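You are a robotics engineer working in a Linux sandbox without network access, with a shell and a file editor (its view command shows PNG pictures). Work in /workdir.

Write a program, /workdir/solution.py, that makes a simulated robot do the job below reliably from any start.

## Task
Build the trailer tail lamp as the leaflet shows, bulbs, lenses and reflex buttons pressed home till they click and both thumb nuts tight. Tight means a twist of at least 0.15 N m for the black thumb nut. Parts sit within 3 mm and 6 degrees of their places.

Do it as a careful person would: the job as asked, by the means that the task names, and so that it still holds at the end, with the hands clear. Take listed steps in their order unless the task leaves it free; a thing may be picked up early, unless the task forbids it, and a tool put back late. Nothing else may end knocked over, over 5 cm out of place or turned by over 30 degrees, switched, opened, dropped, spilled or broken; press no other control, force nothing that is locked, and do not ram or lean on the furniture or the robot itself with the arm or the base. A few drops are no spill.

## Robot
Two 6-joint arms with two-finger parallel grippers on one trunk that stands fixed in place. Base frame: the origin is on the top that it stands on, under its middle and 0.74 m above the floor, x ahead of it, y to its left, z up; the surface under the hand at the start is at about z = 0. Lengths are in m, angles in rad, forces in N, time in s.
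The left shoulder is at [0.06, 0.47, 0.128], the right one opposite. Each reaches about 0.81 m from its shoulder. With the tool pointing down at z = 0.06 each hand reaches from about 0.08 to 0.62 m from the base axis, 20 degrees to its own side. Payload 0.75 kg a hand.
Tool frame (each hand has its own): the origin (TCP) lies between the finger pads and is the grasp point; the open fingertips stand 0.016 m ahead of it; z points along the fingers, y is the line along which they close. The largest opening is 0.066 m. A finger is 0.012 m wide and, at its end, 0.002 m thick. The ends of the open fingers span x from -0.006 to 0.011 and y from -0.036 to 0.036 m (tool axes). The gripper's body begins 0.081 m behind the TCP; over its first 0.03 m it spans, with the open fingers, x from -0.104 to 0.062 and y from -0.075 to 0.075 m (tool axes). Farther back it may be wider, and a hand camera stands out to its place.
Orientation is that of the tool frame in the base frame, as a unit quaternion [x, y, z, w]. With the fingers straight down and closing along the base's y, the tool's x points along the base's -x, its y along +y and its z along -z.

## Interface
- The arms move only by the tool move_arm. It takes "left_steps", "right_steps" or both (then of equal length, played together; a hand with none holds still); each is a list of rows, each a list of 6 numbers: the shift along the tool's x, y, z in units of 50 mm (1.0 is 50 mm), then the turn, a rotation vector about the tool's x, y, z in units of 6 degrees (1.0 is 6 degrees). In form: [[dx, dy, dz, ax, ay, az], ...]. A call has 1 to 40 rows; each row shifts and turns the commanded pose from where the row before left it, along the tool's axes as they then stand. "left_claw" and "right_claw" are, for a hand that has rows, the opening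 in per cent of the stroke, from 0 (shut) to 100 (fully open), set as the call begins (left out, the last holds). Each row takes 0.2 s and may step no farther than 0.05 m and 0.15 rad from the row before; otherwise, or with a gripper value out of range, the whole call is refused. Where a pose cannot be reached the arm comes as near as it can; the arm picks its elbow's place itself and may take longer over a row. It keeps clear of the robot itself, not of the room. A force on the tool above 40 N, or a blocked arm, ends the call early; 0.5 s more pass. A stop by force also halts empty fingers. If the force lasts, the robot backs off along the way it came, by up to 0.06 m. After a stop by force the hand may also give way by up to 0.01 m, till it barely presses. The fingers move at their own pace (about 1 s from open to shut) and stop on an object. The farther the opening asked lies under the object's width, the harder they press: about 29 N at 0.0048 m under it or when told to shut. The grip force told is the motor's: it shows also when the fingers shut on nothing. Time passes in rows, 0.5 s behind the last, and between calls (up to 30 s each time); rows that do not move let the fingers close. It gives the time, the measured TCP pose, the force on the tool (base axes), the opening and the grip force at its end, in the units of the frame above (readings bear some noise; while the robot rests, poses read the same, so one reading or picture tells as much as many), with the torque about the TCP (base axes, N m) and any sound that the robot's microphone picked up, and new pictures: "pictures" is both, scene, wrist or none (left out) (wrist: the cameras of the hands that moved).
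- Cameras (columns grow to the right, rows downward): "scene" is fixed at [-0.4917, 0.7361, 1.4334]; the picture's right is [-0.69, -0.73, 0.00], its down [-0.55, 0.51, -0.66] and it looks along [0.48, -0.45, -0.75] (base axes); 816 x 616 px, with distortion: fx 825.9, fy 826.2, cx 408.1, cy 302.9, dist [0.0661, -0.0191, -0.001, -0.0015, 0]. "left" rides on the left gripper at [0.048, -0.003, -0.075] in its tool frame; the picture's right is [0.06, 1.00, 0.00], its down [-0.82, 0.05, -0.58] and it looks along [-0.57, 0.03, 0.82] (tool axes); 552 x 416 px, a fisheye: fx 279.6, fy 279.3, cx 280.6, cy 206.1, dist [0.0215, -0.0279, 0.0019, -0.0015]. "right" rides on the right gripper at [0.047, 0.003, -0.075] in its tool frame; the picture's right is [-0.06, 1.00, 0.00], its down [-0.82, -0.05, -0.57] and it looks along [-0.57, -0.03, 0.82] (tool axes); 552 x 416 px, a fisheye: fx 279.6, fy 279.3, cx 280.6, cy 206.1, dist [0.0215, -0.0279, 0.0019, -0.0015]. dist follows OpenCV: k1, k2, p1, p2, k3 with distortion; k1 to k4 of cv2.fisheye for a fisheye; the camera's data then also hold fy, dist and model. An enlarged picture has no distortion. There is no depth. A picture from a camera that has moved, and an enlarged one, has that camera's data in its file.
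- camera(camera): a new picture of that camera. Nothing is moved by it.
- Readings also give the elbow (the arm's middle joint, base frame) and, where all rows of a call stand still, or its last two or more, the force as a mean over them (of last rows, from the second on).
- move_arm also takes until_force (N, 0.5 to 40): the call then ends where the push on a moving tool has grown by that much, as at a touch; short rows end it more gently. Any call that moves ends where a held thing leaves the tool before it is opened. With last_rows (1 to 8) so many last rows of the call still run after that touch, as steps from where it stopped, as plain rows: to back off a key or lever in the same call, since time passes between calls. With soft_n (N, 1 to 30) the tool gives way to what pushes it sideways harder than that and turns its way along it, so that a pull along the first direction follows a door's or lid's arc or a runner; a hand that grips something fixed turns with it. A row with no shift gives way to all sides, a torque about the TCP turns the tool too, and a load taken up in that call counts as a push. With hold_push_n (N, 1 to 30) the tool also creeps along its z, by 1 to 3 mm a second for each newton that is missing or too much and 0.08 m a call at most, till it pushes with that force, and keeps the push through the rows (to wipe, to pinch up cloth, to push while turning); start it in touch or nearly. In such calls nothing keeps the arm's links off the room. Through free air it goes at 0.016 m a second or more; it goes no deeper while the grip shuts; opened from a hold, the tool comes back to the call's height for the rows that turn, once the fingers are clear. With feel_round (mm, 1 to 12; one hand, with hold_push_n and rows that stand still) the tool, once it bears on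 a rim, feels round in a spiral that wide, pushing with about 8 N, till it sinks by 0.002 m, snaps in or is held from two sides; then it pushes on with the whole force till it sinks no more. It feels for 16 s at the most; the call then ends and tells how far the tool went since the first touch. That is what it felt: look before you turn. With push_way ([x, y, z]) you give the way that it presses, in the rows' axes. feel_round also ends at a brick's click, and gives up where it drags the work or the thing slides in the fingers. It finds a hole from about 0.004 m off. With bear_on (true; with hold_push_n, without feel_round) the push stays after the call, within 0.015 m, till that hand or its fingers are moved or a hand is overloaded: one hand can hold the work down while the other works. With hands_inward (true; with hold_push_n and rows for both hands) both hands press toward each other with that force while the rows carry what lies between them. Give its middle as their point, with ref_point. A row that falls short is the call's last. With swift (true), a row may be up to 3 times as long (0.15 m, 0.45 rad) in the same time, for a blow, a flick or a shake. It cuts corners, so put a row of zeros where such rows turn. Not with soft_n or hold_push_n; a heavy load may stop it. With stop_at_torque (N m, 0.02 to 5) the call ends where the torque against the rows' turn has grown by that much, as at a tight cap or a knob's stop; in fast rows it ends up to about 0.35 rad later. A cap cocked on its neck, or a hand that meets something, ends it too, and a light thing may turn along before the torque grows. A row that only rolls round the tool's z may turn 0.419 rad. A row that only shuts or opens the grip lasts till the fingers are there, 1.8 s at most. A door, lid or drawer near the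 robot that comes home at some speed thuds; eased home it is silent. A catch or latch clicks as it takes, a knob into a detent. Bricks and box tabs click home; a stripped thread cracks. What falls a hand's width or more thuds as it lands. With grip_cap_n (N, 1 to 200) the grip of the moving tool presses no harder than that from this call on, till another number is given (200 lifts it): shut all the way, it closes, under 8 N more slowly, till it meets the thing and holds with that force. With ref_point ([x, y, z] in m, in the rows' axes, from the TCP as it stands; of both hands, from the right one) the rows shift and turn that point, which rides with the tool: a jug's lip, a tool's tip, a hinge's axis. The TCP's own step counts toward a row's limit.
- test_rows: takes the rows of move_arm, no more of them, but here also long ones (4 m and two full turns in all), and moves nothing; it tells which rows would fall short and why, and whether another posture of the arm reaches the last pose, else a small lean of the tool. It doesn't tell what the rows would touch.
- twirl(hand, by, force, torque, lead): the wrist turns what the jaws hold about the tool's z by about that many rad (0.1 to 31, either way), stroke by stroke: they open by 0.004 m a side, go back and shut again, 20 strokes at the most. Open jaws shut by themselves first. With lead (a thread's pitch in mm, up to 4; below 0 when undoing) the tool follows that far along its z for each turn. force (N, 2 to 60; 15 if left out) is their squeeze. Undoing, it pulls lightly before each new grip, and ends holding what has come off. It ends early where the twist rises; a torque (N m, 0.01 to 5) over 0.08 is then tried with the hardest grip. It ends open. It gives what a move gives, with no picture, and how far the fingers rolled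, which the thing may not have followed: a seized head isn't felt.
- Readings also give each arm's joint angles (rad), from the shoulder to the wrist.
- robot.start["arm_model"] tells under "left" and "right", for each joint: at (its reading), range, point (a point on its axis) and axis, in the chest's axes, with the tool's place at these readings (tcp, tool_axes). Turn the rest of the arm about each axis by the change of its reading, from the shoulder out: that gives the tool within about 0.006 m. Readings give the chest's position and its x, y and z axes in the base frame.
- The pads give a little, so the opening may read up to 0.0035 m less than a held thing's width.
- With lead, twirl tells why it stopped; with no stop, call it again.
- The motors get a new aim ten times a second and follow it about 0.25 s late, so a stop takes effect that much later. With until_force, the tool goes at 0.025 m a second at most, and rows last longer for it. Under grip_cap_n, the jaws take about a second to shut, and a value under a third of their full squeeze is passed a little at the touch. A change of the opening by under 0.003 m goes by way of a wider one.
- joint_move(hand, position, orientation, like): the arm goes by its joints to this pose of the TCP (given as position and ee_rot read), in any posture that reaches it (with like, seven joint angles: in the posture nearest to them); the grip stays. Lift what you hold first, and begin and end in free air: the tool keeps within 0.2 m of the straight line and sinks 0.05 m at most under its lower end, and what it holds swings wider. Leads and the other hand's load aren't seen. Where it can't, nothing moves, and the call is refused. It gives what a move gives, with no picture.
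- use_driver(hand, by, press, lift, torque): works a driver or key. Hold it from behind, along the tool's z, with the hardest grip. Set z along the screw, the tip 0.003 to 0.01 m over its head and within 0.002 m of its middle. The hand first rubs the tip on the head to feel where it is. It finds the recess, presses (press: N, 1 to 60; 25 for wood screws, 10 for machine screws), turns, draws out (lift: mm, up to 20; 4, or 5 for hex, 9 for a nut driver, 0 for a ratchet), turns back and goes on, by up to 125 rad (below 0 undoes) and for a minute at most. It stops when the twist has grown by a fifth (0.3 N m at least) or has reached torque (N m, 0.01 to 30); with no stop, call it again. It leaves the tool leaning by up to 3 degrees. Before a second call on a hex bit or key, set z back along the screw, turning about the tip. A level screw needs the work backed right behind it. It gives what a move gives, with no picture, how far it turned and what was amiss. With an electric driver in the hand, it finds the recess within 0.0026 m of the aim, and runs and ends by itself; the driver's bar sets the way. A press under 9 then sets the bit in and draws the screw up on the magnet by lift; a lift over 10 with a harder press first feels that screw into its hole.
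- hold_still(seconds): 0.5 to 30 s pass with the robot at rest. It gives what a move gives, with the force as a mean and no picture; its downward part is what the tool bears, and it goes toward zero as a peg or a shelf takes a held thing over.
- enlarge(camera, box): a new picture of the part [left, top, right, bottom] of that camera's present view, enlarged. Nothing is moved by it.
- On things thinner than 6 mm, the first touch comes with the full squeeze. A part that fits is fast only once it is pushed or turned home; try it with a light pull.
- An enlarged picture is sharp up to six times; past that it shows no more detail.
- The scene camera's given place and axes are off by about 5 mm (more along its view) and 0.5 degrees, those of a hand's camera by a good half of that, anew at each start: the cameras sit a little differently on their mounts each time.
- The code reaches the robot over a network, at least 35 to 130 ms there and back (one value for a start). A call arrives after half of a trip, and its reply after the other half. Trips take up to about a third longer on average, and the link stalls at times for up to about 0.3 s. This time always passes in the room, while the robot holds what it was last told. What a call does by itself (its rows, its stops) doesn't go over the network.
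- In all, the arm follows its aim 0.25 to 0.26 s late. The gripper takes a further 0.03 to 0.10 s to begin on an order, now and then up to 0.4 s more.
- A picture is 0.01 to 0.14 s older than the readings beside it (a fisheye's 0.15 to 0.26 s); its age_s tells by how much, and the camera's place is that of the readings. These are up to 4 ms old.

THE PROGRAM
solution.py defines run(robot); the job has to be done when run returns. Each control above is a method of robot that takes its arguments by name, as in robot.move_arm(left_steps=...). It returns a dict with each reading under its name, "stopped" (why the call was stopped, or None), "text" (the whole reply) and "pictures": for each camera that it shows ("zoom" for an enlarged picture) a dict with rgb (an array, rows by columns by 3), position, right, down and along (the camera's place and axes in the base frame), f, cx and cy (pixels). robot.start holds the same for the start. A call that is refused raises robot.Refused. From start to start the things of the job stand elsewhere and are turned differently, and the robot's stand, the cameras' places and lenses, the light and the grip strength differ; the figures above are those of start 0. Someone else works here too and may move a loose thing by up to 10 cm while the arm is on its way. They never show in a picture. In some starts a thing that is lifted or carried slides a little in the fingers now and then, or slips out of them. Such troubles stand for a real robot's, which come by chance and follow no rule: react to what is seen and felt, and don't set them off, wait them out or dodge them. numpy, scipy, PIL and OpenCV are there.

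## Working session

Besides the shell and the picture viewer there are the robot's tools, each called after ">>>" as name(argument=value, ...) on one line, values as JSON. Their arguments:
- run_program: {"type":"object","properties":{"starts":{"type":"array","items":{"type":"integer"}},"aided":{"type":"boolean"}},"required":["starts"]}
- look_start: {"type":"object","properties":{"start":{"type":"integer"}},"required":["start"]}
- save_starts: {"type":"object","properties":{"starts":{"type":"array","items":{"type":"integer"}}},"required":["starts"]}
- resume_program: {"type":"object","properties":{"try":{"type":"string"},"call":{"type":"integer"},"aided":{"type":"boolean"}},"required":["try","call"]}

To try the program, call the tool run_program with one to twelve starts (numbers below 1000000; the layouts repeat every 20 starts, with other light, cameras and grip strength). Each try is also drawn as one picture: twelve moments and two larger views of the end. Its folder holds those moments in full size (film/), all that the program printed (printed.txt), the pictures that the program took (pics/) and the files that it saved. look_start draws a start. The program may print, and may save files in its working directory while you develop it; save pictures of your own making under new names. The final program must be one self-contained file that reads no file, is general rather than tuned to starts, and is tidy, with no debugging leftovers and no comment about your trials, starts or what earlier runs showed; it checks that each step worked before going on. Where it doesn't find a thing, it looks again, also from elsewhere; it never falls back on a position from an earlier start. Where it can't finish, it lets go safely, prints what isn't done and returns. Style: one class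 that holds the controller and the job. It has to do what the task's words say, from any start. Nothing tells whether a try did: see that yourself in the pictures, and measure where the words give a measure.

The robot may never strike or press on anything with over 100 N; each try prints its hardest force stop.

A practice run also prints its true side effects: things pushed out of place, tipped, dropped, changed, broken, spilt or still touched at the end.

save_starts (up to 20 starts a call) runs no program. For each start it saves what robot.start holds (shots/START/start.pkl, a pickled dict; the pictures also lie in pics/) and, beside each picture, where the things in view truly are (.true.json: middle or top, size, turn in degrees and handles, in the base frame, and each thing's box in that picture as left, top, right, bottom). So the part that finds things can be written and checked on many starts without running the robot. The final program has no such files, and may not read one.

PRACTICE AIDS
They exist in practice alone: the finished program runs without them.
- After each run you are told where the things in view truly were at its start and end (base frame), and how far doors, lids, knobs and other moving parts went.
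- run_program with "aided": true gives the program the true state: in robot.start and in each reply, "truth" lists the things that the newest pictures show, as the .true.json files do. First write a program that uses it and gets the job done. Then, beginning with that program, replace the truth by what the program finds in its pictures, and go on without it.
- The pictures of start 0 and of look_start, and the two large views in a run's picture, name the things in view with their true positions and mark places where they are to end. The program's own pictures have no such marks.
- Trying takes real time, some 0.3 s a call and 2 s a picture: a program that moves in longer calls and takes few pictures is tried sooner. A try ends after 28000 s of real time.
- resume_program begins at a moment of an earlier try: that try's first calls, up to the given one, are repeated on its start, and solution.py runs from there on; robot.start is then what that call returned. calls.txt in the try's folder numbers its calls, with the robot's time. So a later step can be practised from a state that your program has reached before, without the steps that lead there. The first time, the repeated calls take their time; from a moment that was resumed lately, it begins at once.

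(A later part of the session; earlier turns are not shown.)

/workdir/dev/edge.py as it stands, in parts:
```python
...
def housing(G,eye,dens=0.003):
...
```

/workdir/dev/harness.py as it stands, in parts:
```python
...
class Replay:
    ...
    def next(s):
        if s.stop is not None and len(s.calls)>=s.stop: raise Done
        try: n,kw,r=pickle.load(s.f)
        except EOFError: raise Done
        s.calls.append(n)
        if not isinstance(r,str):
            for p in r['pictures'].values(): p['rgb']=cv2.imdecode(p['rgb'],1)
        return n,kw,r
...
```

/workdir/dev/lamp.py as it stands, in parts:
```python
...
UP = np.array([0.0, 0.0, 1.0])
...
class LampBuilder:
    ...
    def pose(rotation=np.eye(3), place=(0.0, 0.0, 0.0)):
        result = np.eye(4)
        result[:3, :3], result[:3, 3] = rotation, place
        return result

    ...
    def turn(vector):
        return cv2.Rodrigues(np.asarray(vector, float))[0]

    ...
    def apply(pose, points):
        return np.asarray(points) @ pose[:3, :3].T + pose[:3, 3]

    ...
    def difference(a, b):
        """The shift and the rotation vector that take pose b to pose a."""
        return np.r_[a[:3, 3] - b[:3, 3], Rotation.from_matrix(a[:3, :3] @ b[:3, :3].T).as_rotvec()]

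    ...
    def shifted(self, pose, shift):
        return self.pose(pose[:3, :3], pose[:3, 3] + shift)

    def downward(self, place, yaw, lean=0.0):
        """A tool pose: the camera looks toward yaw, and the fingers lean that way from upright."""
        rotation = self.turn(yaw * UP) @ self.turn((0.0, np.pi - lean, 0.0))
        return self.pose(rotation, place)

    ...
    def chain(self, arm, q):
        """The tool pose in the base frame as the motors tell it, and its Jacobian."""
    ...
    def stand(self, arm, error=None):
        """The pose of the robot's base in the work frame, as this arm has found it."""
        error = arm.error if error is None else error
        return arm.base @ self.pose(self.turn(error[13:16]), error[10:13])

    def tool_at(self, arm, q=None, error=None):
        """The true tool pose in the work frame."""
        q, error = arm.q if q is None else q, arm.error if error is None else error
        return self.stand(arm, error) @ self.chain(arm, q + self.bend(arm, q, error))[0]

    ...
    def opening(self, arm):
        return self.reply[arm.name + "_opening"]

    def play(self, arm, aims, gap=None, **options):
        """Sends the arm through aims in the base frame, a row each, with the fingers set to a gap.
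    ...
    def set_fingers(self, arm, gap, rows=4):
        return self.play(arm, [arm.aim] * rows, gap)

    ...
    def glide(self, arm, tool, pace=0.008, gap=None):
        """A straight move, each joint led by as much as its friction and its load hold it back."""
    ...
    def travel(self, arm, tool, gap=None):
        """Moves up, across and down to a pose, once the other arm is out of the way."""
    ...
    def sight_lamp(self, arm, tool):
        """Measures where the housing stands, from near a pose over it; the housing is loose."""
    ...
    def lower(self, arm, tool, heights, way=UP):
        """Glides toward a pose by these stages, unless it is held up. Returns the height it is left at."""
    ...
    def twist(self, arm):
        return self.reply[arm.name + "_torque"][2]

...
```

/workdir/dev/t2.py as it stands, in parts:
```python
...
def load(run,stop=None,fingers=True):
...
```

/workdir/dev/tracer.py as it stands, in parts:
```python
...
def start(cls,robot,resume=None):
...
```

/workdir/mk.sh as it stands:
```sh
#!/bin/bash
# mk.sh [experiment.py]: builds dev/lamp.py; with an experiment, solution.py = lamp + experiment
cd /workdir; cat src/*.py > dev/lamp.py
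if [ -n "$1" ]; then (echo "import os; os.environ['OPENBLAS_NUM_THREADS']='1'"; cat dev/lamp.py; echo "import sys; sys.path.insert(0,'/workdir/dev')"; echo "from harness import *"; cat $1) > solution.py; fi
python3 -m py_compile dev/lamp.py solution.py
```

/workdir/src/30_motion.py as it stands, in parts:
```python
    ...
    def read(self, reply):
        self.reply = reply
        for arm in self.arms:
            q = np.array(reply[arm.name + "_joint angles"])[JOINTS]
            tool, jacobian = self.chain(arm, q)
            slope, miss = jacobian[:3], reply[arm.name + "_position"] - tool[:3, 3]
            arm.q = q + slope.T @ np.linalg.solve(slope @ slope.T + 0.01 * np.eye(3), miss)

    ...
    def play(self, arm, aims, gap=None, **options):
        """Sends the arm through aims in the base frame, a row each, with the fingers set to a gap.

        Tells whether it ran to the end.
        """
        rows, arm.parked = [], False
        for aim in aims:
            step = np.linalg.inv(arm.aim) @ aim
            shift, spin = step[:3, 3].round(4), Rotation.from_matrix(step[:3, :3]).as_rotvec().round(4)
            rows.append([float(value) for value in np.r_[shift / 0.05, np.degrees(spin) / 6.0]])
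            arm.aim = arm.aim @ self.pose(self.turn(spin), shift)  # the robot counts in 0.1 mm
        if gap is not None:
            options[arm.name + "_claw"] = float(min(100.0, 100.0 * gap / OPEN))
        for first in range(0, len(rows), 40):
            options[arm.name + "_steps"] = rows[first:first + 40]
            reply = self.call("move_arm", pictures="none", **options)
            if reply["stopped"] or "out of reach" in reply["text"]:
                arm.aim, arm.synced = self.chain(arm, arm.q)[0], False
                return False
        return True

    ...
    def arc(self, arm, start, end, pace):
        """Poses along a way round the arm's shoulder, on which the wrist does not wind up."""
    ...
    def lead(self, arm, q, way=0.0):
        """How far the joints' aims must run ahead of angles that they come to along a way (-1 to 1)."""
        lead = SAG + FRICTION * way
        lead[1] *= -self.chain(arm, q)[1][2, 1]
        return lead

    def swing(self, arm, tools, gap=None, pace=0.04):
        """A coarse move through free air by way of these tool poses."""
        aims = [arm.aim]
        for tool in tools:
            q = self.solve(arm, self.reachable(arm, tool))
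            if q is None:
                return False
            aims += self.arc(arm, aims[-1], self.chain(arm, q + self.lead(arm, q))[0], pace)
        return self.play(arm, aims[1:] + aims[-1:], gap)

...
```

```bash
cd /workdir; cut -c1-200 runs/027_start0/trace.txt
```

```text
439 == advance ('nut', 'left') t=624 real 0
441   lamp [-0.6 1.1 -0.2] yaw 0.18 0.85 from [-3.3 8.4] calls 2
446   lower 35:(0.3 -0.1 35.9 F3) 20:(0.2 -0.2 21.0 F3) 8:(0.3 0.1 9.2 F4) 0:(0.7 0.2 1.0 F4)
447   roll 1.19 [25.7 -119.3 63.1] F [0.2 0.0 4.2] T 0.05 0.0236
449   roll 1.18 [25.4 -119.7 61.2] F [-3.8 -3.9 0.7] T 0.02 0.0238
451   roll 1.18 [24.5 -120.4 60.2] F [-4.1 -2.5 3.2] T 0.04 0.0238
453   roll 1.18 [24.4 -120.6 59.8] F [-1.4 -2.0 3.3] T 0.06 0.0232
455   roll 1.18 [24.6 -120.3 59.5] F [2.9 1.0 1.3] T 0.0 0.0238
457   roll 1.18 [23.9 -120.8 57.7] F [-0.6 -1.3 1.6] T 0.03 0.0222
459   STOPPED stopped in row 10 (right hand): the torque grew by the amount asked; the commanded pose is now the measured one
459   roll 0.92 [22.2 -125.6 57.3] F [2.4 1.1 4.4] T -0.04 0.022
473   wrench -0.03/0.03 0.04/0.19 0.02/0.19 0.04/0.14 0.07/0.13 0.05/0.15 0.01/0.16 0.03/0.19 0.05/0.19 0.06/0.18 0.08/0.17 0.11/0.24 0.13/0.24 ->0.12
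487   wrench -0.03/0.08 0.04/0.15 0.02/0.14 0.01/0.13 0.05/0.15 0.05/0.13 0.03/0.16 0.04/0.16 0.05/0.15 0.01/0.15 -0.01/0.18 0.06/0.16 0.04/0.13 ->0.05
489   roll 1.17 [23.6 -120.6 59.5] F [0.0 -0.5 -0.1] T 0.04 0.0236
491   roll 1.18 [23.4 -120.9 59.8] F [0.7 -0.9 0.1] T 0.05 0.0238
493   roll 1.18 [23.7 -120.5 60.0] F [0.2 0.1 -0.2] T 0.03 0.0236
495   roll 1.18 [24.1 -120.4 59.8] F [4.1 2.2 0.4] T 0.02 0.0238
497   roll 1.18 [24.2 -120.1 59.8] F [2.9 3.3 -0.7] T 0.06 0.0236
499   roll 1.18 [24.0 -120.4 59.9] F [3.2 2.4 -0.5] T 0.02 0.0238
501   roll 1.18 [24.3 -120.0 60.2] F [-2.5 -2.5 -0.3] T 0.01 0.0238
503   roll 1.18 [23.7 -120.6 60.7] F [4.7 1.3 0.3] T 0.0 0.0236
505   roll 1.18 [24.1 -120.2 60.8] F [3.6 1.9 1.2] T 0.0 0.0238
507   roll 1.18 [24.0 -120.4 61.0] F [3.8 2.1 1.5] T -0.01 0.0236
509   roll 1.18 [23.9 -120.0 61.5] F [-2.4 -2.2 -1.6] T 0.02 0.0238
511   roll 1.18 [24.0 -119.9 61.9] F [-1.8 -0.7 -0.2] T 0.02 0.0236
513   roll 1.18 [24.2 -120.2 62.1] F [3.6 1.6 2.6] T 0.0 0.0238
515   roll 1.18 [24.3 -120.0 62.2] F [-2.3 -1.7 0.4] T 0.03 0.0238
517   roll 1.18 [24.3 -119.9 62.4] F [-1.9 -2.8 -1.2] T 0.04 0.0238
519   roll 1.18 [24.3 -120.0 62.6] F [0.5 -0.2 -0.1] T 0.03 0.0238
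521   roll 1.18 [24.2 -120.0 62.5] F [4.0 1.4 1.0] T 0.07 0.0238
523   roll 1.18 [24.2 -120.0 62.6] F [0.6 -0.9 0.6] T 0.02 0.0238
525   roll 1.18 [24.1 -120.0 62.6] F [-1.6 -1.0 -0.4] T 0.1 0.0236
527   roll 1.18 [24.2 -120.1 62.6] F [-2.2 -1.3 -0.6] T 0.04 0.0238
529   roll 1.19 [24.2 -120.1 62.7] F [-0.3 -0.5 0.2] T 0.01 0.0238
531   roll 1.18 [24.3 -120.1 62.8] F [-0.6 -0.1 -0.1] T 0.04 0.0238
533   roll 1.18 [24.3 -120.1 62.8] F [0.0 -0.7 0.5] T 0.02 0.0236
535   HEARD pop
535   STOPPED stopped in row 8 (right hand): the torque grew by the amount asked; the commanded pose is now the measured one
535   roll 0.60 [24.2 -119.9 63.0] F [3.2 2.8 2.6] T -0.15 0.0238
544   wrench 0.00/0.17 0.18/0.35 0.18/0.33 0.21/0.33 0.23/0.38 0.20/0.39 0.24/0.40 0.24/0.39 ->0.24
547 == advance ('nut', 'left') t=838 real 641
553   inspect right [138.8 -52.1 15.6] -> nut/black [137.1 -51.6 18.8] t1 0.86 
553   plan nut/black left right 7.1 lean 11 roll -4 str 0.560 -> spot [-108.0 100.0 9.0] t0 lean 10 roll -4 str 0.516
556   lower 47:(-0.9 0.6 47.3 F4) 37:(-0.5 0.5 36.7 F4)
557   last look [0.0 0.2 -0.4] 0.83
560   lower 22:(-0.8 -0.3 21.2 F2) 9:(-0.0 -0.3 8.9 F4) 0:(0.0 -0.4 -0.3 F3)
562   picked, opening 0.0238
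564   grip [1.6 0.0 10.3] moved [-0.3 0.3 0.3] [0.0 -0.6 -0.0] 0.93 0.93 0.93 0.10
568   lower 40:(0.7 -0.3 40.2 F3) 20:(0.6 -0.3 20.4 F3) 7:(0.2 -0.6 7.9 F3) -2:(0.8 0.4 1.6 F6)
571 == advance ('nut', 'left') t=873 real 687
577   inspect left [-107.2 100.4 18.3] -> nut/black [-106.9 99.6 18.2] t1 0.92 
577   plan nut/black left left 1.1 lean 10 roll 2 str 0.489 -> SEAT lean 10 roll -12 str 0.555
580   lower 47:(-0.5 -0.2 46.9 F2) 37:(-0.3 0.1 37.5 F4)
581   last look [0.1 -0.2 -0.3] 0.90
584   lower 22:(-1.4 -0.8 22.9 F3) 9:(-1.2 -0.4 9.8 F3) 0:(-0.7 -1.3 0.2 F4)
586   picked, opening 0.0238
588   lamp [-0.0 -0.1 0.1] yaw -0.17 0.85 from [2.7 -7.9] calls 2
589   grip [1.7 0.0 9.3] moved [-0.0 0.5 0.1] [0.1 -0.2 -0.0] 0.91 0.90 0.91 0.42
595   lower 34:(-0.3 0.3 34.7 F3) 21:(-0.1 0.1 21.3 F4) 12:(0.1 -0.2 12.3 F3) 3:(0.6 1.0 4.8 F4) -2:(0.5 1.3 1.7 F16)
598 == advance ('nut', 'left') t=912 real 742
600   lamp [0.2 0.6 0.0] yaw 0.00 0.91 from [-63.7 -16.1] calls 2
605   lower 35:(-3.8 1.9 34.6 F-2) 20:(-1.0 0.4 17.3 F1) 8:(-0.1 0.4 8.8 F0) 0:(-1.5 -0.9 -1.4 F3)
606   roll -1.19 [24.6 120.9 62.2] F [-9.2 10.9 1.0] T 0.05 0.0236
608   HEARD snap
608   STOPPED stopped in row 6 (left hand): the torque grew by the amount asked; the commanded pose is now the measured one
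608   roll -0.06 [23.6 125.0 58.1] F [-4.8 5.3 0.7] T -0.08 0.0212
610   HEARD pop
611 == advance ('nut', 'left') t=931 real 776
615   lamp [1.7 -1.5 0.0] yaw -0.84 0.91 from [-62.4 -14.6] calls 4
620   lower 35:(-4.9 4.7 36.4 F1) 20:(-3.3 4.7 16.0 F-2) 8:(-1.1 -0.3 6.8 F-2) 0:(1.1 0.6 1.2 F1)
621   roll -1.19 [27.7 118.0 65.0] F [0.7 -0.4 -2.2] T 0.04 0.0236
623   roll -1.18 [27.5 118.8 66.2] F [-3.0 1.8 -1.3] T 0.04 0.0238
625   roll -1.18 [27.1 118.4 68.6] F [11.5 -13.8 4.6] T 0.02 0.0236
627   roll -1.18 [26.7 117.4 70.5] F [-3.2 2.8 -0.3] T 0.03 0.0238
629   roll -1.18 [26.8 117.9 71.6] F [-0.1 0.0 0.1] T 0.04 0.0238
631   roll -1.18 [26.4 117.7 73.9] F [0.3 -2.3 0.7] T 0.04 0.0238
633   roll -1.19 [26.4 117.1 74.9] F [-2.2 0.8 0.1] T 0.04 0.0236
635   roll -1.18 [26.4 117.4 74.3] F [1.9 -3.6 2.4] T 0.05 0.0238
637   roll -1.19 [26.3 117.2 76.4] F [-8.5 8.0 0.2] T 0.07 0.0238
639   roll -1.18 [29.0 117.6 78.6] F [1.7 -1.7 2.4] T 0.0 0.0
642 == advance ('nut', 'left') t=990 real 889
644   lamp [1.5 -1.5 -0.0] yaw -0.70 0.90 from [-66.2 -12.7] calls 2
649   lower 35:(-6.6 6.9 30.9 F0) 20:(-2.7 3.2 18.5 F4) 8:(0.3 -0.0 7.1 F-2) 0:(0.5 -0.1 0.3 F1)
650   roll -1.19 [27.0 117.9 63.5] F [2.6 -3.6 -0.5] T 0.03 0.0236
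652   roll -1.18 [26.6 118.6 63.7] F [0.4 -2.6 -2.4] T 0.06 0.0238
654   roll -1.18 [26.2 118.1 67.1] F [5.8 -7.7 -0.3] T 0.06 0.0238
656   roll -1.18 [25.8 117.4 70.2] F [-3.2 2.8 0.3] T 0.09 0.0238
658   roll -1.18 [26.4 118.1 71.2] F [1.5 -3.3 0.6] T 0.03 0.0238
660   roll -1.18 [26.0 117.8 72.4] F [-5.8 3.8 -0.7] T 0.04 0.0238
662   roll -1.18 [26.4 118.2 73.7] F [-3.0 1.4 0.3] T 0.04 0.0238
664   roll -1.18 [26.2 117.9 74.5] F [1.6 -3.0 3.3] T 0.04 0.0232
666   roll -1.18 [28.3 117.8 77.0] F [7.8 -10.2 4.8] T 0.02 0.0
669 == advance ('nut', 'left') t=1043 real 991
671   lamp [1.2 -1.6 0.0] yaw -0.55 0.89 from [-65.1 -13.6] calls 2
676   lower 35:(-5.0 4.5 36.9 F-0) 20:(-2.1 3.0 19.2 F4) 8:(0.3 0.2 6.2 F-2) 0:(0.5 -0.4 3.1 F1)
677   roll -1.19 [26.8 118.2 65.1] F [-4.1 5.0 -0.3] T 0.06 0.0238
679   roll -1.19 [27.1 119.0 65.4] F [4.1 -3.7 0.8] T 0.05 0.0236
681   roll -1.18 [27.6 119.3 65.6] F [-12.3 13.3 -3.0] T 0.05 0.0236
683   roll -1.18 [26.3 117.4 70.1] F [-11.0 11.9 0.2] T 0.05 0.0236
685   roll -1.18 [26.3 118.4 71.6] F [7.8 -9.4 10.4] T 0.02 0.0238
687   roll -1.18 [26.1 117.7 73.3] F [-2.4 1.8 4.1] T 0.02 0.0236
689   roll -1.18 [26.2 117.7 72.5] F [-6.8 7.8 -0.4] T 0.03 0.0238
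691   roll -1.18 [26.7 118.3 71.4] F [-7.1 7.1 -1.0] T 0.01 0.0236
693   roll -1.19 [26.2 117.6 73.6] F [-8.0 8.8 0.1] T 0.04 0.0238
695   roll -1.18 [26.5 117.8 73.1] F [-3.3 2.6 2.9] T 0.07 0.0232
697   roll -1.17 [26.5 117.8 72.3] F [-11.8 13.2 0.4] T 0.05 0.0238
699   roll -1.19 [26.3 117.7 72.5] F [-9.4 9.6 -0.3] T 0.04 0.0238
701   roll -1.19 [23.6 115.0 75.0] F [-3.7 1.5 3.6] T 0.05 0.0
704 == advance ('nut', 'left') t=1116 real 1161
706   lamp [1.2 -1.4 -0.0] yaw -0.58 0.90 from [-64.7 -13.9] calls 2
711   lower 35:(-5.2 6.1 34.0 F4) 20:(-2.6 3.0 18.8 F-0) 8:(-0.0 0.0 6.5 F-1) 0:(-0.0 -0.3 0.1 F2)
712   roll -1.19 [26.5 118.4 63.9] F [0.1 -1.1 -3.4] T 0.05 0.0236
714   HEARD snap
714   roll -1.18 [26.8 119.2 65.6] F [9.5 -9.8 0.2] T 0.17 0.0236
724   wrench -0.06/-0.02 0.09/0.12 0.13/0.13 0.18/0.14 0.17/0.18 0.19/0.13 0.21/0.19 0.27/0.23 0.24/0.19 ->0.26
727 == advance ('button', 'left') t=1152 real 1248
731   inspect left [-135.2 168.7 18.7] -> button/red [-134.5 168.2 18.5] t0 0.97 
731   plan button/red left left 0.0 lean 0 roll 1 str 0.455 -> SEAT lean 0 roll 14 str 0.553
734   lower 47:(0.2 0.1 48.1 F4) 37:(0.3 -0.9 37.8 F5)
735   last look [0.2 -0.0 0.1] 0.98
738   lower 22:(-0.2 -0.4 22.6 F3) 9:(0.1 -0.8 9.6 F3) 0:(-0.1 -0.1 0.2 F3)
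740   picked, opening 0.0324
742   lamp [0.8 -1.6 0.2] yaw -0.66 0.85 from [53.4 36.8] calls 2
743   grip [2.2 0.0 10.7] moved [-0.4 0.9 0.1] [0.2 -1.7 0.0] 0.85 0.81 0.84 0.78
748   HEARD snap
748   lower 32:(0.0 -0.4 30.7 F4) 19:(0.0 -0.1 18.2 F4) 10:(0.1 0.2 8.8 F2) -2:(1.0 -0.1 -0.3 F13)
751 == advance ('button', 'right') t=1183 real 1291
755   inspect left [-96.5 359.9 17.8] -> button/red [-95.5 359.3 18.8] t0 0.97 
755   plan button/red right left 5.4 lean 0 roll -4 str 0.340 -> spot [-108.0 76.0 9.0] t0 lean 0 roll 3 str 0.548
758   lower 47:(0.0 0.2 47.9 F4) 37:(0.4 -0.1 37.8 F4)
759   last look [0.3 -0.1 -0.3] 0.98
762   lower 22:(0.3 0.2 22.4 F3) 9:(0.3 -0.1 10.2 F3) 0:(0.1 -0.3 0.3 F4)
764   picked, opening 0.0324
766   grip [2.1 0.0 10.8] moved [0.3 0.5 0.4] [0.1 -2.2 0.0] 0.85 0.89 0.85 0.84
770   lower 40:(1.1 -0.1 39.2 F4) 20:(0.9 0.2 19.5 F4) 7:(0.5 0.4 6.1 F3) -2:(0.9 -0.2 0.5 F11)
773 == advance ('button', 'right') t=1216 real 1329
779   inspect right [-107.0 75.7 19.0] -> button/red [-107.4 76.0 19.6] t0 0.97 
779   plan button/red right right 0.0 lean 0 roll -3 str 0.532 -> SEAT lean 0 roll -2 str 0.425
782   lower 47:(0.5 -0.7 47.8 F4) 37:(0.7 -0.6 37.5 F2)
783   last look [0.1 0.3 -0.7] 0.96
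786   lower 22:(0.6 -0.6 22.8 F4) 9:(0.9 -0.2 9.5 F3) 0:(0.8 -0.2 0.9 F3)
788   picked, opening 0.0322
790   lamp [1.2 -1.5 -0.0] yaw -0.43 0.84 from [40.0 33.0] calls 2
791   grip [2.4 0.0 10.1] moved [1.0 0.3 -0.1] [0.0 -1.3 0.0] 0.86 0.87 0.92 0.85
796   HEARD snap
796   lower 32:(0.9 0.3 33.3 F3) 19:(0.0 -0.3 20.1 F4) 10:(0.7 0.1 11.3 F4) -2:(0.4 0.5 0.5 F5)
```

View /workdir/runs/027_start0/film.png

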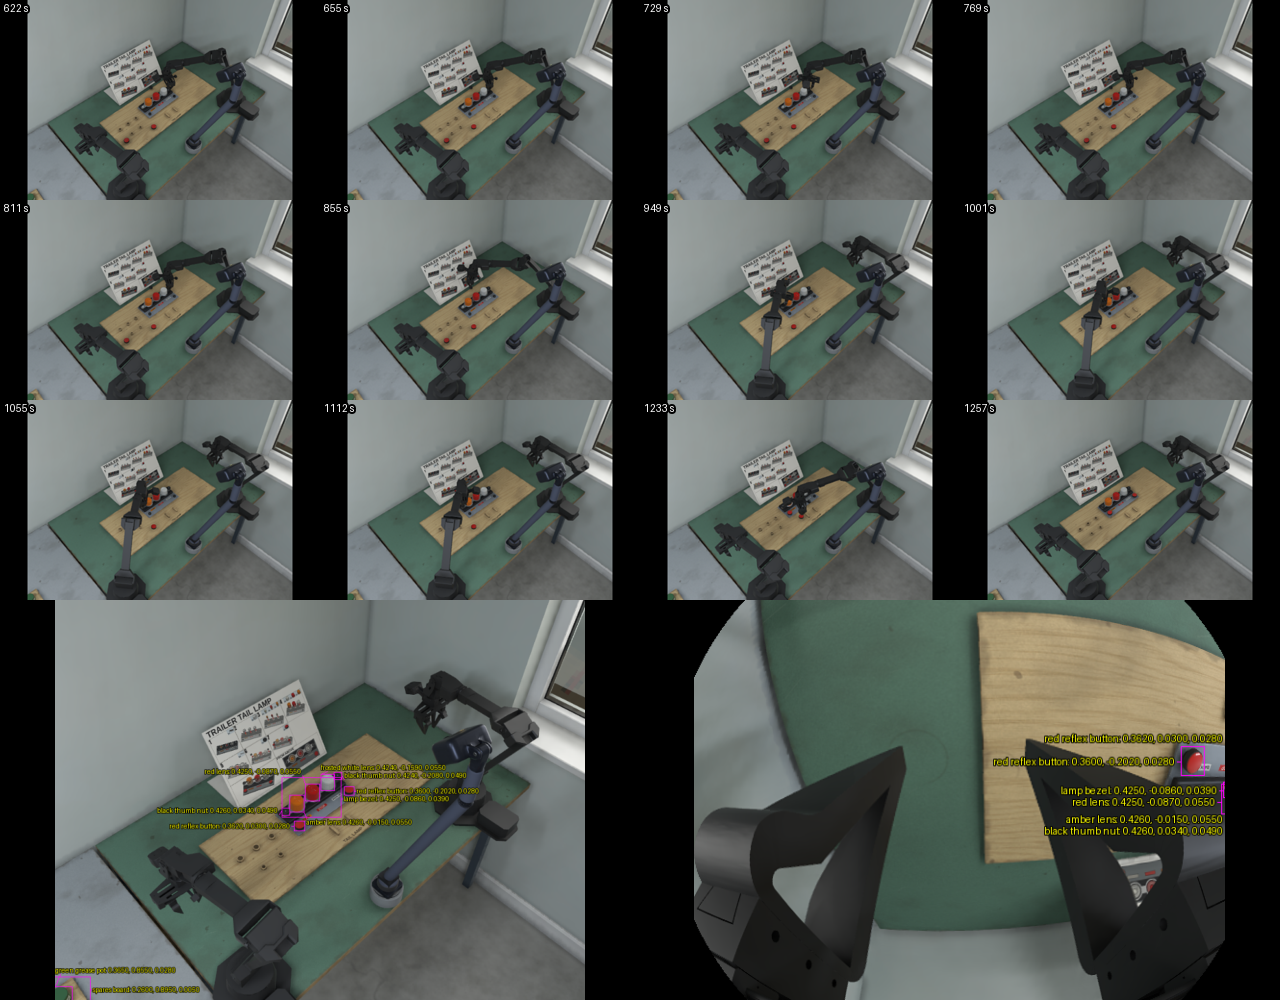

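```bash
cd /workdir/dev && cat > n3.py <<'E'
from harness import *
R=Replay(sys.argv[1]); n0=int(sys.argv[2]); names=sys.argv[3].split(','); last=None
try:
  while 1:
    n,k,r=R.next(); i=len(R.calls)+n0
    if isinstance(r,str): continue
    L=r.get('truth') or []; L=L['things'] if isinstance(L,dict) else L
    s=' '.join('%s%s t%d'%(t['name'][:3]+t['name'].split()[-1][:3],[round(1000*c) for c in t['foot_top_z']],t['tilt']) for t in L if any(x in t['name'] for x in names))
    if s!=last or r.get('heard'): print(i,s,r.get('heard') or '')
    last=s
except Done: pass
E
python3 n3.py ../runs/027_start0 439 bezel,lens,nut | cut -c1-200; ls ../pics | head -50
```

```text
440 lambez[37, 41] t0 amblen[33, 76] t0 redlen[33, 76] t0 frolen[33, 76] t0 blanut[9, 25] t0 blanut[47, 63] t0 
451 lambez[37, 41] t0 amblen[33, 76] t0 redlen[33, 76] t0 frolen[33, 76] t0 blanut[9, 25] t0 blanut[46, 62] t0 
457 lambez[37, 42] t0 amblen[33, 76] t0 redlen[33, 76] t0 frolen[33, 76] t0 blanut[9, 25] t0 blanut[46, 62] t0 
458 lambez[37, 41] t0 amblen[33, 76] t0 redlen[33, 76] t0 frolen[33, 76] t0 blanut[9, 25] t0 blanut[46, 62] t0 
459 lambez[35, 51] t4 amblen[33, 76] t0 redlen[33, 76] t0 frolen[33, 76] t0 blanut[9, 25] t0 blanut[46, 62] t0 
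460 lambez[37, 41] t0 amblen[33, 76] t0 redlen[33, 76] t0 frolen[33, 76] t0 blanut[9, 25] t0 blanut[46, 62] t0 
470 lambez[37, 42] t0 amblen[33, 76] t0 redlen[33, 76] t0 frolen[33, 76] t0 blanut[9, 25] t0 blanut[46, 62] t0 
474 lambez[37, 41] t0 amblen[33, 76] t0 redlen[33, 76] t0 frolen[33, 76] t0 blanut[9, 25] t0 blanut[46, 62] t0 
481 lambez[37, 41] t0 amblen[33, 76] t0 redlen[33, 76] t0 frolen[33, 76] t0 blanut[9, 25] t0 blanut[45, 62] t0 
483 lambez[37, 41] t0 amblen[33, 76] t0 redlen[33, 76] t0 frolen[33, 76] t0 blanut[9, 25] t0 blanut[45, 61] t0 
497 lambez[37, 41] t0 amblen[33, 76] t0 redlen[33, 76] t0 frolen[33, 76] t0 blanut[9, 25] t0 blanut[44, 60] t0 
507 lambez[37, 41] t0 amblen[33, 76] t0 redlen[33, 76] t0 frolen[33, 76] t0 blanut[9, 25] t0 blanut[43, 60] t0 
508 lambez[37, 41] t0 amblen[33, 76] t0 redlen[33, 76] t0 frolen[33, 76] t0 blanut[9, 25] t0 blanut[43, 59] t0 
519 lambez[37, 41] t0 amblen[33, 76] t0 redlen[33, 76] t0 frolen[33, 76] t0 blanut[9, 25] t0 blanut[42, 58] t0 
529 lambez[37, 41] t0 amblen[33, 76] t0 redlen[33, 76] t0 frolen[33, 76] t0 blanut[9, 25] t0 blanut[41, 57] t0 
533 lambez[37, 42] t0 amblen[33, 76] t0 redlen[33, 76] t0 frolen[33, 76] t0 blanut[9, 25] t0 blanut[41, 57] t0 
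535 lambez[37, 41] t0 amblen[33, 76] t0 redlen[33, 76] t0 frolen[33, 76] t0 blanut[9, 25] t0 blanut[41, 57] t0 pop
562 lambez[37, 41] t0 amblen[33, 76] t0 redlen[33, 76] t0 frolen[33, 76] t0 blanut[54, 70] t0 blanut[41, 57] t0 
563 lambez[37, 41] t0 amblen[33, 76] t0 redlen[33, 76] t0 frolen[33, 76] t0 blanut[76, 92] t1 blanut[41, 57] t0 
565 lambez[37, 41] t0 amblen[33, 76] t0 redlen[33, 76] t0 frolen[33, 76] t0 blanut[48, 64] t1 blanut[41, 57] t0 
566 lambez[37, 41] t0 amblen[33, 76] t0 redlen[33, 76] t0 frolen[33, 76] t0 blanut[28, 44] t1 blanut[41, 57] t0 
567 lambez[37, 41] t0 amblen[33, 76] t0 redlen[33, 76] t0 frolen[33, 76] t0 blanut[15, 32] t1 blanut[41, 57] t0 
568 lambez[37, 41] t0 amblen[33, 76] t0 redlen[33, 76] t0 frolen[33, 76] t0 blanut[9, 25] t1 blanut[41, 57] t0 
570 lambez[37, 41] t0 amblen[33, 76] t0 redlen[33, 76] t0 frolen[33, 76] t0 blanut[9, 25] t0 blanut[41, 57] t0 
586 lambez[37, 41] t0 amblen[33, 76] t0 redlen[33, 76] t0 frolen[33, 76] t0 blanut[54, 70] t0 blanut[41, 57] t0 
587 lambez[37, 41] t0 amblen[33, 76] t0 redlen[33, 76] t0 frolen[33, 76] t0 blanut[128, 144] t0 blanut[41, 57] t0 
588 lambez[37, 41] t0 amblen[33, 76] t0 redlen[33, 76] t0 frolen[33, 76] t0 blanut[128, 145] t0 blanut[41, 57] t0 
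590 lambez[37, 41] t0 amblen[33, 76] t0 redlen[33, 76] t0 frolen[33, 76] t0 blanut[93, 109] t0 blanut[41, 57] t0 
591 lambez[37, 41] t0 amblen[33, 76] t0 redlen[33, 76] t0 frolen[33, 76] t0 blanut[80, 96] t1 blanut[41, 57] t0 
592 lambez[37, 41] t0 amblen[33, 76] t0 redlen[33, 76] t0 frolen[33, 76] t0 blanut[66, 83] t1 blanut[41, 57] t0 
593 lambez[37, 41] t0 amblen[33, 76] t0 redlen[33, 76] t0 frolen[33, 76] t0 blanut[57, 74] t1 blanut[41, 57] t0 
594 lambez[37, 41] t0 amblen[33, 76] t0 redlen[33, 76] t0 frolen[33, 76] t0 blanut[50, 66] t1 blanut[41, 57] t0 
595 lambez[37, 41] t0 amblen[33, 76] t0 redlen[33, 76] t0 frolen[33, 76] t0 blanut[47, 63] t0 blanut[41, 57] t0 
608 lambez[37, 42] t0 amblen[33, 76] t0 redlen[33, 76] t0 frolen[33, 76] t0 blanut[47, 63] t0 blanut[41, 57] t0 snap
610 lambez[37, 41] t0 amblen[33, 76] t0 redlen[33, 76] t0 frolen[33, 76] t0 blanut[47, 63] t0 blanut[41, 57] t0 pop
623 lambez[37, 41] t0 amblen[33, 76] t0 redlen[33, 76] t0 frolen[33, 76] t0 blanut[46, 62] t0 blanut[41, 57] t0 
633 lambez[37, 41] t0 amblen[33, 76] t0 redlen[33, 76] t0 frolen[33, 76] t0 blanut[45, 62] t0 blanut[41, 57] t0 
634 lambez[37, 41] t0 amblen[33, 76] t0 redlen[33, 76] t0 frolen[33, 76] t0 blanut[46, 62] t0 blanut[41, 57] t0 
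635 lambez[37, 41] t0 amblen[33, 76] t0 redlen[33, 76] t0 frolen[33, 76] t0 blanut[45, 61] t0 blanut[41, 57] t0 
656 lambez[37, 41] t0 amblen[33, 76] t0 redlen[33, 76] t0 frolen[33, 76] t0 blanut[44, 60] t0 blanut[41, 57] t0 
677 lambez[37, 41] t0 amblen[33, 76] t0 redlen[33, 76] t0 frolen[33, 76] t0 blanut[43, 59] t0 blanut[41, 57] t0 
689 lambez[37, 41] t0 amblen[33, 76] t0 redlen[33, 76] t0 frolen[33, 76] t0 blanut[42, 58] t0 blanut[41, 57] t0 
699 lambez[37, 41] t0 amblen[33, 76] t0 redlen[33, 76] t0 frolen[33, 76] t0 blanut[41, 57] t0 blanut[41, 57] t0 
714 lambez[37, 41] t0 amblen[33, 76] t0 redlen[33, 76] t0 frolen[33, 76] t0 blanut[41, 57] t0 blanut[41, 57] t0 snap
748 lambez[37, 41] t0 amblen[33, 76] t0 redlen[33, 76] t0 frolen[33, 76] t0 blanut[41, 57] t0 blanut[41, 57] t0 snap
796 lambez[37, 41] t0 amblen[33, 76] t0 redlen[33, 76] t0 frolen[33, 76] t0 blanut[41, 57] t0 blanut[41, 57] t0 snap
a.jpg
a.png
b.jpg
lay.png
m.png
m0.jpg
m12.jpg
m18.jpg
m6.jpg
```

```bash
cd /workdir/dev && cat > g1.py <<'E'
from harness import *
import glob
seen={}
for f in sorted(glob.glob('../runs/*/calls.pkl')):
    d=os.path.dirname(f); fh=open(f,'rb'); pickle.load(fh); m={'left':0,'right':0}
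    try:
        for i in range(330):
            n,k,r=pickle.load(fh)
            if isinstance(r,str): continue
            for h in m: m[h]=max(m[h],r.get(h+'_grasp_force',0))
    except Exception: pass
    if max(m.values())>5: print(d,m)
E
python3 g1.py; du -sh ../runs; df -h /workdir | tail -1
```

```text
../runs/011_start5 {'left': 20.6, 'right': 20.5}
../runs/012_start5 {'left': 20.5, 'right': 0.2}
../runs/017_start5 {'left': 20.6, 'right': 0.2}
../runs/018_start5 {'left': 20.8, 'right': 20.4}
../runs/019_start5 {'left': 0.1, 'right': 20.5}
../runs/020_start5 {'left': 0.2, 'right': 20.5}
../runs/021_start5 {'left': 0.2, 'right': 20.6}
../runs/022_start5 {'left': 0.1, 'right': 20.6}
../runs/025_start0 {'left': 29.6, 'right': 29.8}
../runs/025_start3 {'left': 32.7, 'right': 32.8}
../runs/025_start5 {'left': 20.9, 'right': 20.5}
../runs/027_start0 {'left': 29.8, 'right': 29.8}
3.1G	../runs
/dev/vda        252G  4.7G   77G   6% /
```

```bash
cd /workdir && head -2 runs/027_start0/calls.txt; tail -1 runs/027_start0/calls.txt; cp runs/025_start0/start.pkl runs/027_start0/start.pkl; cat > exp/t1.py <<'E'
def run(robot):
    import tracer; b=tracer.start(LampBuilder,robot,('027_start0',547)); arm=b.arms[1]
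    c=b.apply(b.housing.pose,(0.024,-0.120,0.0)); yaw=np.pi/2+0.4
    b.travel(arm,b.downward(c+0.14*UP,yaw),0.035); b.sight_lamp(arm,b.downward(c+0.064*UP,yaw)); c=b.apply(b.housing.pose,(0.024,-0.120,0.0))
    def nut():
        L=b.reply.get('truth') or []; L=L['things'] if isinstance(L,dict) else L
        return [(t['yaw'],t['foot_top_z'][0]) for t in L if 'nut' in t['name'] and t['centre'][2]>0.04],[(t['centre'][:2],t['yaw']) for t in L if 'housing' in t['name']]
    def trial(tag,z,x=0.0,lean=0.0,tilt=0.0,gap=0.0,push=0.0,step=0.1,n=8):
        piv=b.downward(c+(z-0.016)*UP,yaw)
        tool=piv@b.pose(b.turn((tilt,0,0))@b.turn((0,lean,0)))@b.pose(place=(-x,0,-0.016))
        b.glide(arm,b.shifted(tool,0.02*UP),0.01,gap or 0.034); b.lower(arm,tool,(0.009,0.0))
        if push: b.glide(arm,b.shifted(tool,-push*UP),0.003)
        b.set_fingers(arm,gap,5); a0=arm.aim; P=np.linalg.inv(b.stand(arm))@piv; P=a0@np.linalg.inv(tool)@piv; T=[]; L=[]; F=[]
        for i in range(n):
            aims=[P@b.pose(b.turn(step*(i+k/m)*UP))@np.linalg.inv(P)@a0 for m in [int(step/0.13)+1] for k in range(1,m+1)]
            b.play(arm,aims+aims[-1:]*3); T.append(b.twist(arm)); L.append(10.4*b.difference(arm.aim,b.chain(arm,arm.q)[0])[3:]@arm.aim[:3,2]); F.append(b.reply['right_wrist_force'])
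        print(tag,'T',np.array(T),'%.3f'%np.mean(T[-4:]),'lag %.3f'%np.mean(L[-4:]),'F',np.mean(F,0),'z %.1f'%(b.tool_at(arm)[2,3]*1000),b.opening(arm),nut(),b.sounds,flush=True); b.sounds=[]
        b.glide(arm,b.tool_at(arm)); b.set_fingers(arm,gap or 0.034,3); b.glide(arm,b.shifted(b.tool_at(arm),0.015*UP))
    trial('z67',0.067); trial('z63',0.063); trial('z60',0.0595)
    trial('x3.4',0.062,0.0034); trial('x6',0.062,0.006); trial('x-1.5',0.062,-0.0015)
    trial('lean+',0.062,0.003,lean=0.25); trial('tilt',0.064,0.003,tilt=0.12)
    trial('top6',0.0727,0.003,gap=0.016,push=0.007); trial('top12',0.0727,0.003,gap=0.016,push=0.012)
    trial('z63',0.063)
E
./mk.sh exp/t1.py
```

```text
1 0.8 s joint_move
2 1.7 s joint_move
801 1257.4 s joint_move
```

>>> resume_program(try="027_start0", call=547, aided=true)

```text
start 0: the program ran to its end; ended at 1071 s after 166 calls; force stops 0; side effects: none; picture: runs/028_start0/film.png
truly, at the start (base frame, m): silver reflector bowl middle [0.381, 0.308, 0.019], turned -125.0 degrees; silver reflector bowl middle [0.521, -0.067, 0.019], turned 47.0 degrees; silver reflector bowl middle [0.553, 0.242, 0.015], turned 81.0 degrees; lamp bezel middle [0.275, -0.085, 0.023], turned -90.0 degrees; orange bulb middle [0.522, 0.122, 0.028], turned 124.0 degrees; amber lens middle [0.649, -0.346, 0.022], turned 99.0 degrees; red bulb middle [0.24, 0.153, 0.028], turned 104.0 degrees; red lens middle [0.371, -0.415, 0.031], turned 117.0 degrees; white bulb middle [0.274, 0.196, 0.028], turned -52.0 degrees; frosted white lens middle [0.386, -0.318, 0.031], turned 91.0 degrees; black thumb nut middle [0.537, -0.137, 0.017], turned -7.0 degrees; red reflex button middle [0.265, 0.083, 0.019], turned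 -86.0 degrees; black thumb nut middle [0.533, -0.308, 0.017], turned 116.0 degrees; red reflex button middle [0.304, 0.274, 0.019], turned -81.0 degrees; tail lamp housing middle [0.4, -0.085, 0.032], turned -90.0 degrees; tail lamp job board middle [0.375, -0.085, 0.011], turned -90.0 degrees
truly, at the end (base frame, m): lamp bezel middle [0.422, -0.085, 0.039], turned -91.0 degrees; amber lens middle [0.424, -0.014, 0.055], turned 134.0 degrees; red lens middle [0.422, -0.086, 0.055], turned 153.0 degrees; frosted white lens middle [0.421, -0.158, 0.055], turned 106.0 degrees; black thumb nut middle [0.537, -0.137, 0.017], turned -7.0 degrees; red reflex button middle [0.265, 0.083, 0.019], turned -86.0 degrees; black thumb nut middle [0.421, -0.207, 0.049], turned 100.0 degrees; red reflex button middle [0.304, 0.274, 0.019], turned -81.0 degrees; tail lamp housing middle [0.398, -0.086, 0.032], turned -91.0 degrees; tail lamp job board middle [0.375, -0.085, 0.011], turned -90.0 degrees; tail lamp leaflet middle [0.665, -0.085, 0.133], turned -90.0 degrees; green grease pot middle [0.365, 0.855, 0.028], turned -90.0 degrees; spares board middle [0.26, 0.895, 0.005], turned -90.0 degrees
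z67 T [0.22 0.27 0.28 0.28 0.28 0.24 0.22 0.23] 0.242 lag 0.257 F [3.35 2.44 6.  ] z 65.0 0.0236 ([(111.0, 0.041)], [([0.4, -0.085], -90.0)]) ['pop']
z63 T [0.26 0.19 0.29 0.25 0.29 0.27 0.21 0.25] 0.255 lag 0.240 F [-0.02  0.04  5.21] z 62.2 0.0238 ([(108.0, 0.041)], [([0.4, -0.085], -90.0)]) []
z60 T [0.24 0.2  0.24 0.22 0.24 0.26 0.27 0.19] 0.240 lag 0.222 F [ 1.18 -0.66  4.6 ] z 58.3 0.0238 ([(105.0, 0.041)], [([0.4, -0.085], -90.0)]) []
x3.4 T [0.24 0.24 0.25 0.28 0.27 0.37 0.37 0.26] 0.318 lag 0.277 F [-0.04  0.35  2.92] z 61.7 0.0236 ([(102.0, 0.041)], [([0.399, -0.085], -91.0)]) []
x6 T [ 0.26  0.32  0.29  0.14  0.29  0.2   0.93 -0.13] 0.323 lag 0.320 F [-2.7  -0.94  1.74] z 61.3 0.0224 ([(100.0, 0.041)], [([0.398, -0.086], -91.0)]) ['snap']
x-1.5 T [0.02 0.05 0.03 0.01 0.05 0.02 0.01 0.03] 0.028 lag 0.161 F [0.23 0.25 1.59] z 75.5 0.0 ([(100.0, 0.041)], [([0.398, -0.086], -91.0)]) []
lean+ T [0.07 0.07 0.06 0.09 0.02 0.01 0.01 0.07] 0.028 lag 0.155 F [-7.45 -6.24 -0.81] z 74.7 0.0 ([(100.0, 0.041)], [([0.398, -0.086], -91.0)]) []
tilt T [ 0.02  0.02  0.04  0.04 -0.03  0.07  0.03  0.03] 0.025 lag 0.105 F [-6.09 -5.16 -0.75] z 78.0 0.0 ([(100.0, 0.041)], [([0.398, -0.086], -91.0)]) []
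top6 T [0.03 0.04 0.07 0.05 0.04 0.01 0.   0.06] 0.028 lag 0.137 F [-3.59 -2.96  2.33] z 74.1 0.016 ([(100.0, 0.041)], [([0.398, -0.086], -91.0)]) []
top12 T [0.04 0.02 0.02 0.06 0.11 0.07 0.09 0.03] 0.075 lag 0.129 F [-1.95 -4.33  8.35] z 74.0 0.0156 ([(100.0, 0.041)], [([0.398, -0.086], -91.0)]) []
z63 T [0.02 0.06 0.03 0.03 0.   0.04 0.04 0.06] 0.035 lag 0.177 F [-1.78 -0.7   0.96] z 77.7 0.0 ([(100.0, 0.041)], [([0.398, -0.086], -91.0)]) []
```

```bash
cd /workdir && cut -c1-260 runs/028_start0/trace.txt | head -30; cd dev; python3 - <<'E'
from harness import *
R=Replay('../runs/028_start0')
try:
  while 1:
    n,k,r=R.next(); i=len(R.calls)+547
    if 612<i<632: print(i,n,len(k.get('right_steps',[])),k.get('right_claw'),r['right_position'],r['right_wrist_force'],r['right_torque'],r['right_opening'],r['right_joint angles'][6],r.get('heard'),r['stopped'])
except Done: pass
E
```

```text
552   lamp [0.0 0.6 -0.0] yaw -0.15 0.87 from [-4.1 7.3] calls 2
555   lower 9:(0.0 0.3 10.2 F4) 0:(-0.0 0.2 0.9 F4)
570   lower 9:(0.1 0.9 9.4 F4) 0:(0.1 0.1 1.0 F4)
585   lower 9:(0.8 -0.1 10.6 F4) 0:(0.3 0.3 1.5 F4)
600   lower 9:(0.7 0.5 10.2 F3) 0:(0.5 0.2 0.7 F3)
615   lower 9:(0.4 -0.2 9.9 F5) 0:(-0.0 -0.2 1.2 F3)
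623   HEARD snap
624   STOPPED stopped in row 4 (right hand): the arm was blocked (hand on something outside); the commanded pose is now the measured one
629   lower 9:(2.5 1.6 18.7 F4)
643   lower 9:(1.8 3.3 19.0 F4)
657   lower 9:(2.8 2.1 20.1 F5)
671   lower 9:(1.6 2.1 19.2 F3)
686   lower 9:(1.5 2.1 19.3 F4)
701   lower 9:(1.3 2.5 19.4 F5)
613 move_arm 6 51.515151515151516 [0.4219, -0.2037, 0.08] [-0.7, 0.8, -5.2] [0.13, -0.19, -0.01] 0.0336 -1.279 None None
614 move_arm 2 None [0.4223, -0.2035, 0.0709] [0.9, 0.5, 5.1] [-0.17, 0.16, -0.02] 0.0336 -1.288 None None
615 move_arm 2 None [0.4218, -0.2036, 0.0623] [0.5, 1.5, 3.1] [-0.2, 0.17, 0.02] 0.0336 -1.29 None None
616 move_arm 5 0.0 [0.4199, -0.2041, 0.0603] [-0.6, -0.7, 9.2] [-0.21, 0.21, -0.04] 0.0236 -1.29 None None
617 move_arm 4 None [0.4204, -0.2033, 0.0604] [-7.5, -5.2, 2.4] [0.1, -0.23, 0.26] 0.0238 -1.204 None None
618 move_arm 4 None [0.4206, -0.2021, 0.0604] [-3.6, -2.9, 1.8] [0.07, -0.06, 0.32] 0.0236 -1.112 None None
619 move_arm 4 None [0.4213, -0.201, 0.0602] [-5.1, -1.9, 2.2] [0.04, -0.18, 0.29] 0.0236 -1.012 None None
620 move_arm 4 None [0.4224, -0.1999, 0.0604] [-1.4, -0.6, 2.1] [0.1, -0.19, 0.14] 0.0232 -0.904 None None
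621 move_arm 4 None [0.423, -0.1991, 0.0603] [-2.0, 0.2, 1.5] [0.08, -0.17, 0.29] 0.0228 -0.817 None None
622 move_arm 4 None [0.4243, -0.1981, 0.0601] [-2.0, 1.8, -0.5] [0.11, -0.26, 0.2] 0.022 -0.702 None None
623 move_arm 4 None [0.4244, -0.198, 0.0601] [-2.6, -1.4, 0.5] [0.81, -0.49, 0.93] 0.022 -0.658 snap None
624 move_arm 4 None [0.4247, -0.1989, 0.0603] [2.6, 2.5, 3.9] [-0.21, 0.26, -0.13] 0.0224 -0.634 None stopped in row 4 (right hand): the arm was blocked (hand on something outside); the commanded pose is now the measured one
625 move_arm 1 None [0.4247, -0.1988, 0.0603] [0.1, 0.0, -7.8] [0.11, -0.01, -0.06] 0.0224 -0.637 None None
626 move_arm 3 51.515151515151516 [0.4246, -0.1984, 0.0602] [2.2, 2.3, -0.1] [-0.15, 0.17, 0.0] 0.0344 -0.639 None None
627 move_arm 2 None [0.4266, -0.1966, 0.0832] [-0.5, -0.8, -6.0] [0.12, -0.18, 0.02] 0.0344 -0.642 None None
628 move_arm 6 51.515151515151516 [0.4265, -0.208, 0.0886] [6.5, 6.0, -1.6] [0.17, -0.18, -0.03] 0.0344 -1.307 None None
629 move_arm 3 None [0.4272, -0.2085, 0.0795] [1.6, 1.4, 3.5] [-0.17, 0.17, 0.03] 0.0344 -1.307 None None
630 move_arm 5 0.0 [0.4268, -0.2087, 0.0769] [-3.3, -2.1, 0.6] [0.17, -0.12, -0.01] 0.0 -1.307 None None
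631 move_arm 4 None [0.4266, -0.2088, 0.0767] [-0.4, -0.5, 1.6] [-0.03, -0.01, 0.02] 0.0 -1.21 None None
```

```bash
cd /workdir && python3 - <<'E'
p='src/30_motion.py'; s=open(p).read()
s=s.replace("arm.aim, arm.synced = self.chain(arm, arm.q)[0], False","arm.aim, arm.synced = self.resting_aim(arm, arm.q), False")
s=s.replace('''    def swing(self''','''    def resting_aim(self, arm, q):
        """The aim at which the arm stays at these angles with no help from friction."""
        return self.chain(arm, q + self.lead(arm, q))[0]

    def swing(self''')
s=s.replace("self.arc(arm, aims[-1], self.chain(arm, q + self.lead(arm, q))[0], pace)","self.arc(arm, aims[-1], self.resting_aim(arm, q), pace)")
open(p,'w').write(s)
p='exp/t1.py'; s=open(p).read()
s=s.replace("yaw=np.pi/2+0.4","yaw=np.pi/2+0.3; b.sounds=[]").replace("step=0.1,n=8","step=0.055,n=9")
s=s.replace("b.set_fingers(arm,gap,5); a0=arm.aim;","b.play(arm,[arm.aim if push else b.resting_aim(arm,arm.q)]*8,gap,grip_cap_n=20); a0=arm.aim;")
s=s.replace("T[-4:]","T[-6:]").replace("L[-4:]","L[-6:]").replace("b.opening(arm),","b.opening(arm),b.reply['right_grasp_force'],")
s=s[:s.index("    trial('z67'")]+'''    trial('z63',0.063); trial('x2',0.063,0.002); trial('x3.4',0.063,0.0034); trial('x5',0.063,0.005)
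    trial('x3.4 z67',0.067,0.0034); trial('x3.4 z60',0.060,0.0034); trial('x3.4 z70',0.070,0.0034)
    trial('x3.4 fast',0.063,0.0034,step=0.5,n=1)
    trial('lean+',0.063,0.003,lean=0.2); trial('lean-',0.063,0.003,lean=-0.1); trial('tilt',0.065,0.003,tilt=0.1)
    trial('top7',0.0727,0.003,gap=0.016,push=0.007); trial('top13',0.0727,0.003,gap=0.016,push=0.013)
    trial('z63',0.063)
'''
open(p,'w').write(s)
E
./mk.sh exp/t1.py
```

```text
(no output)
```

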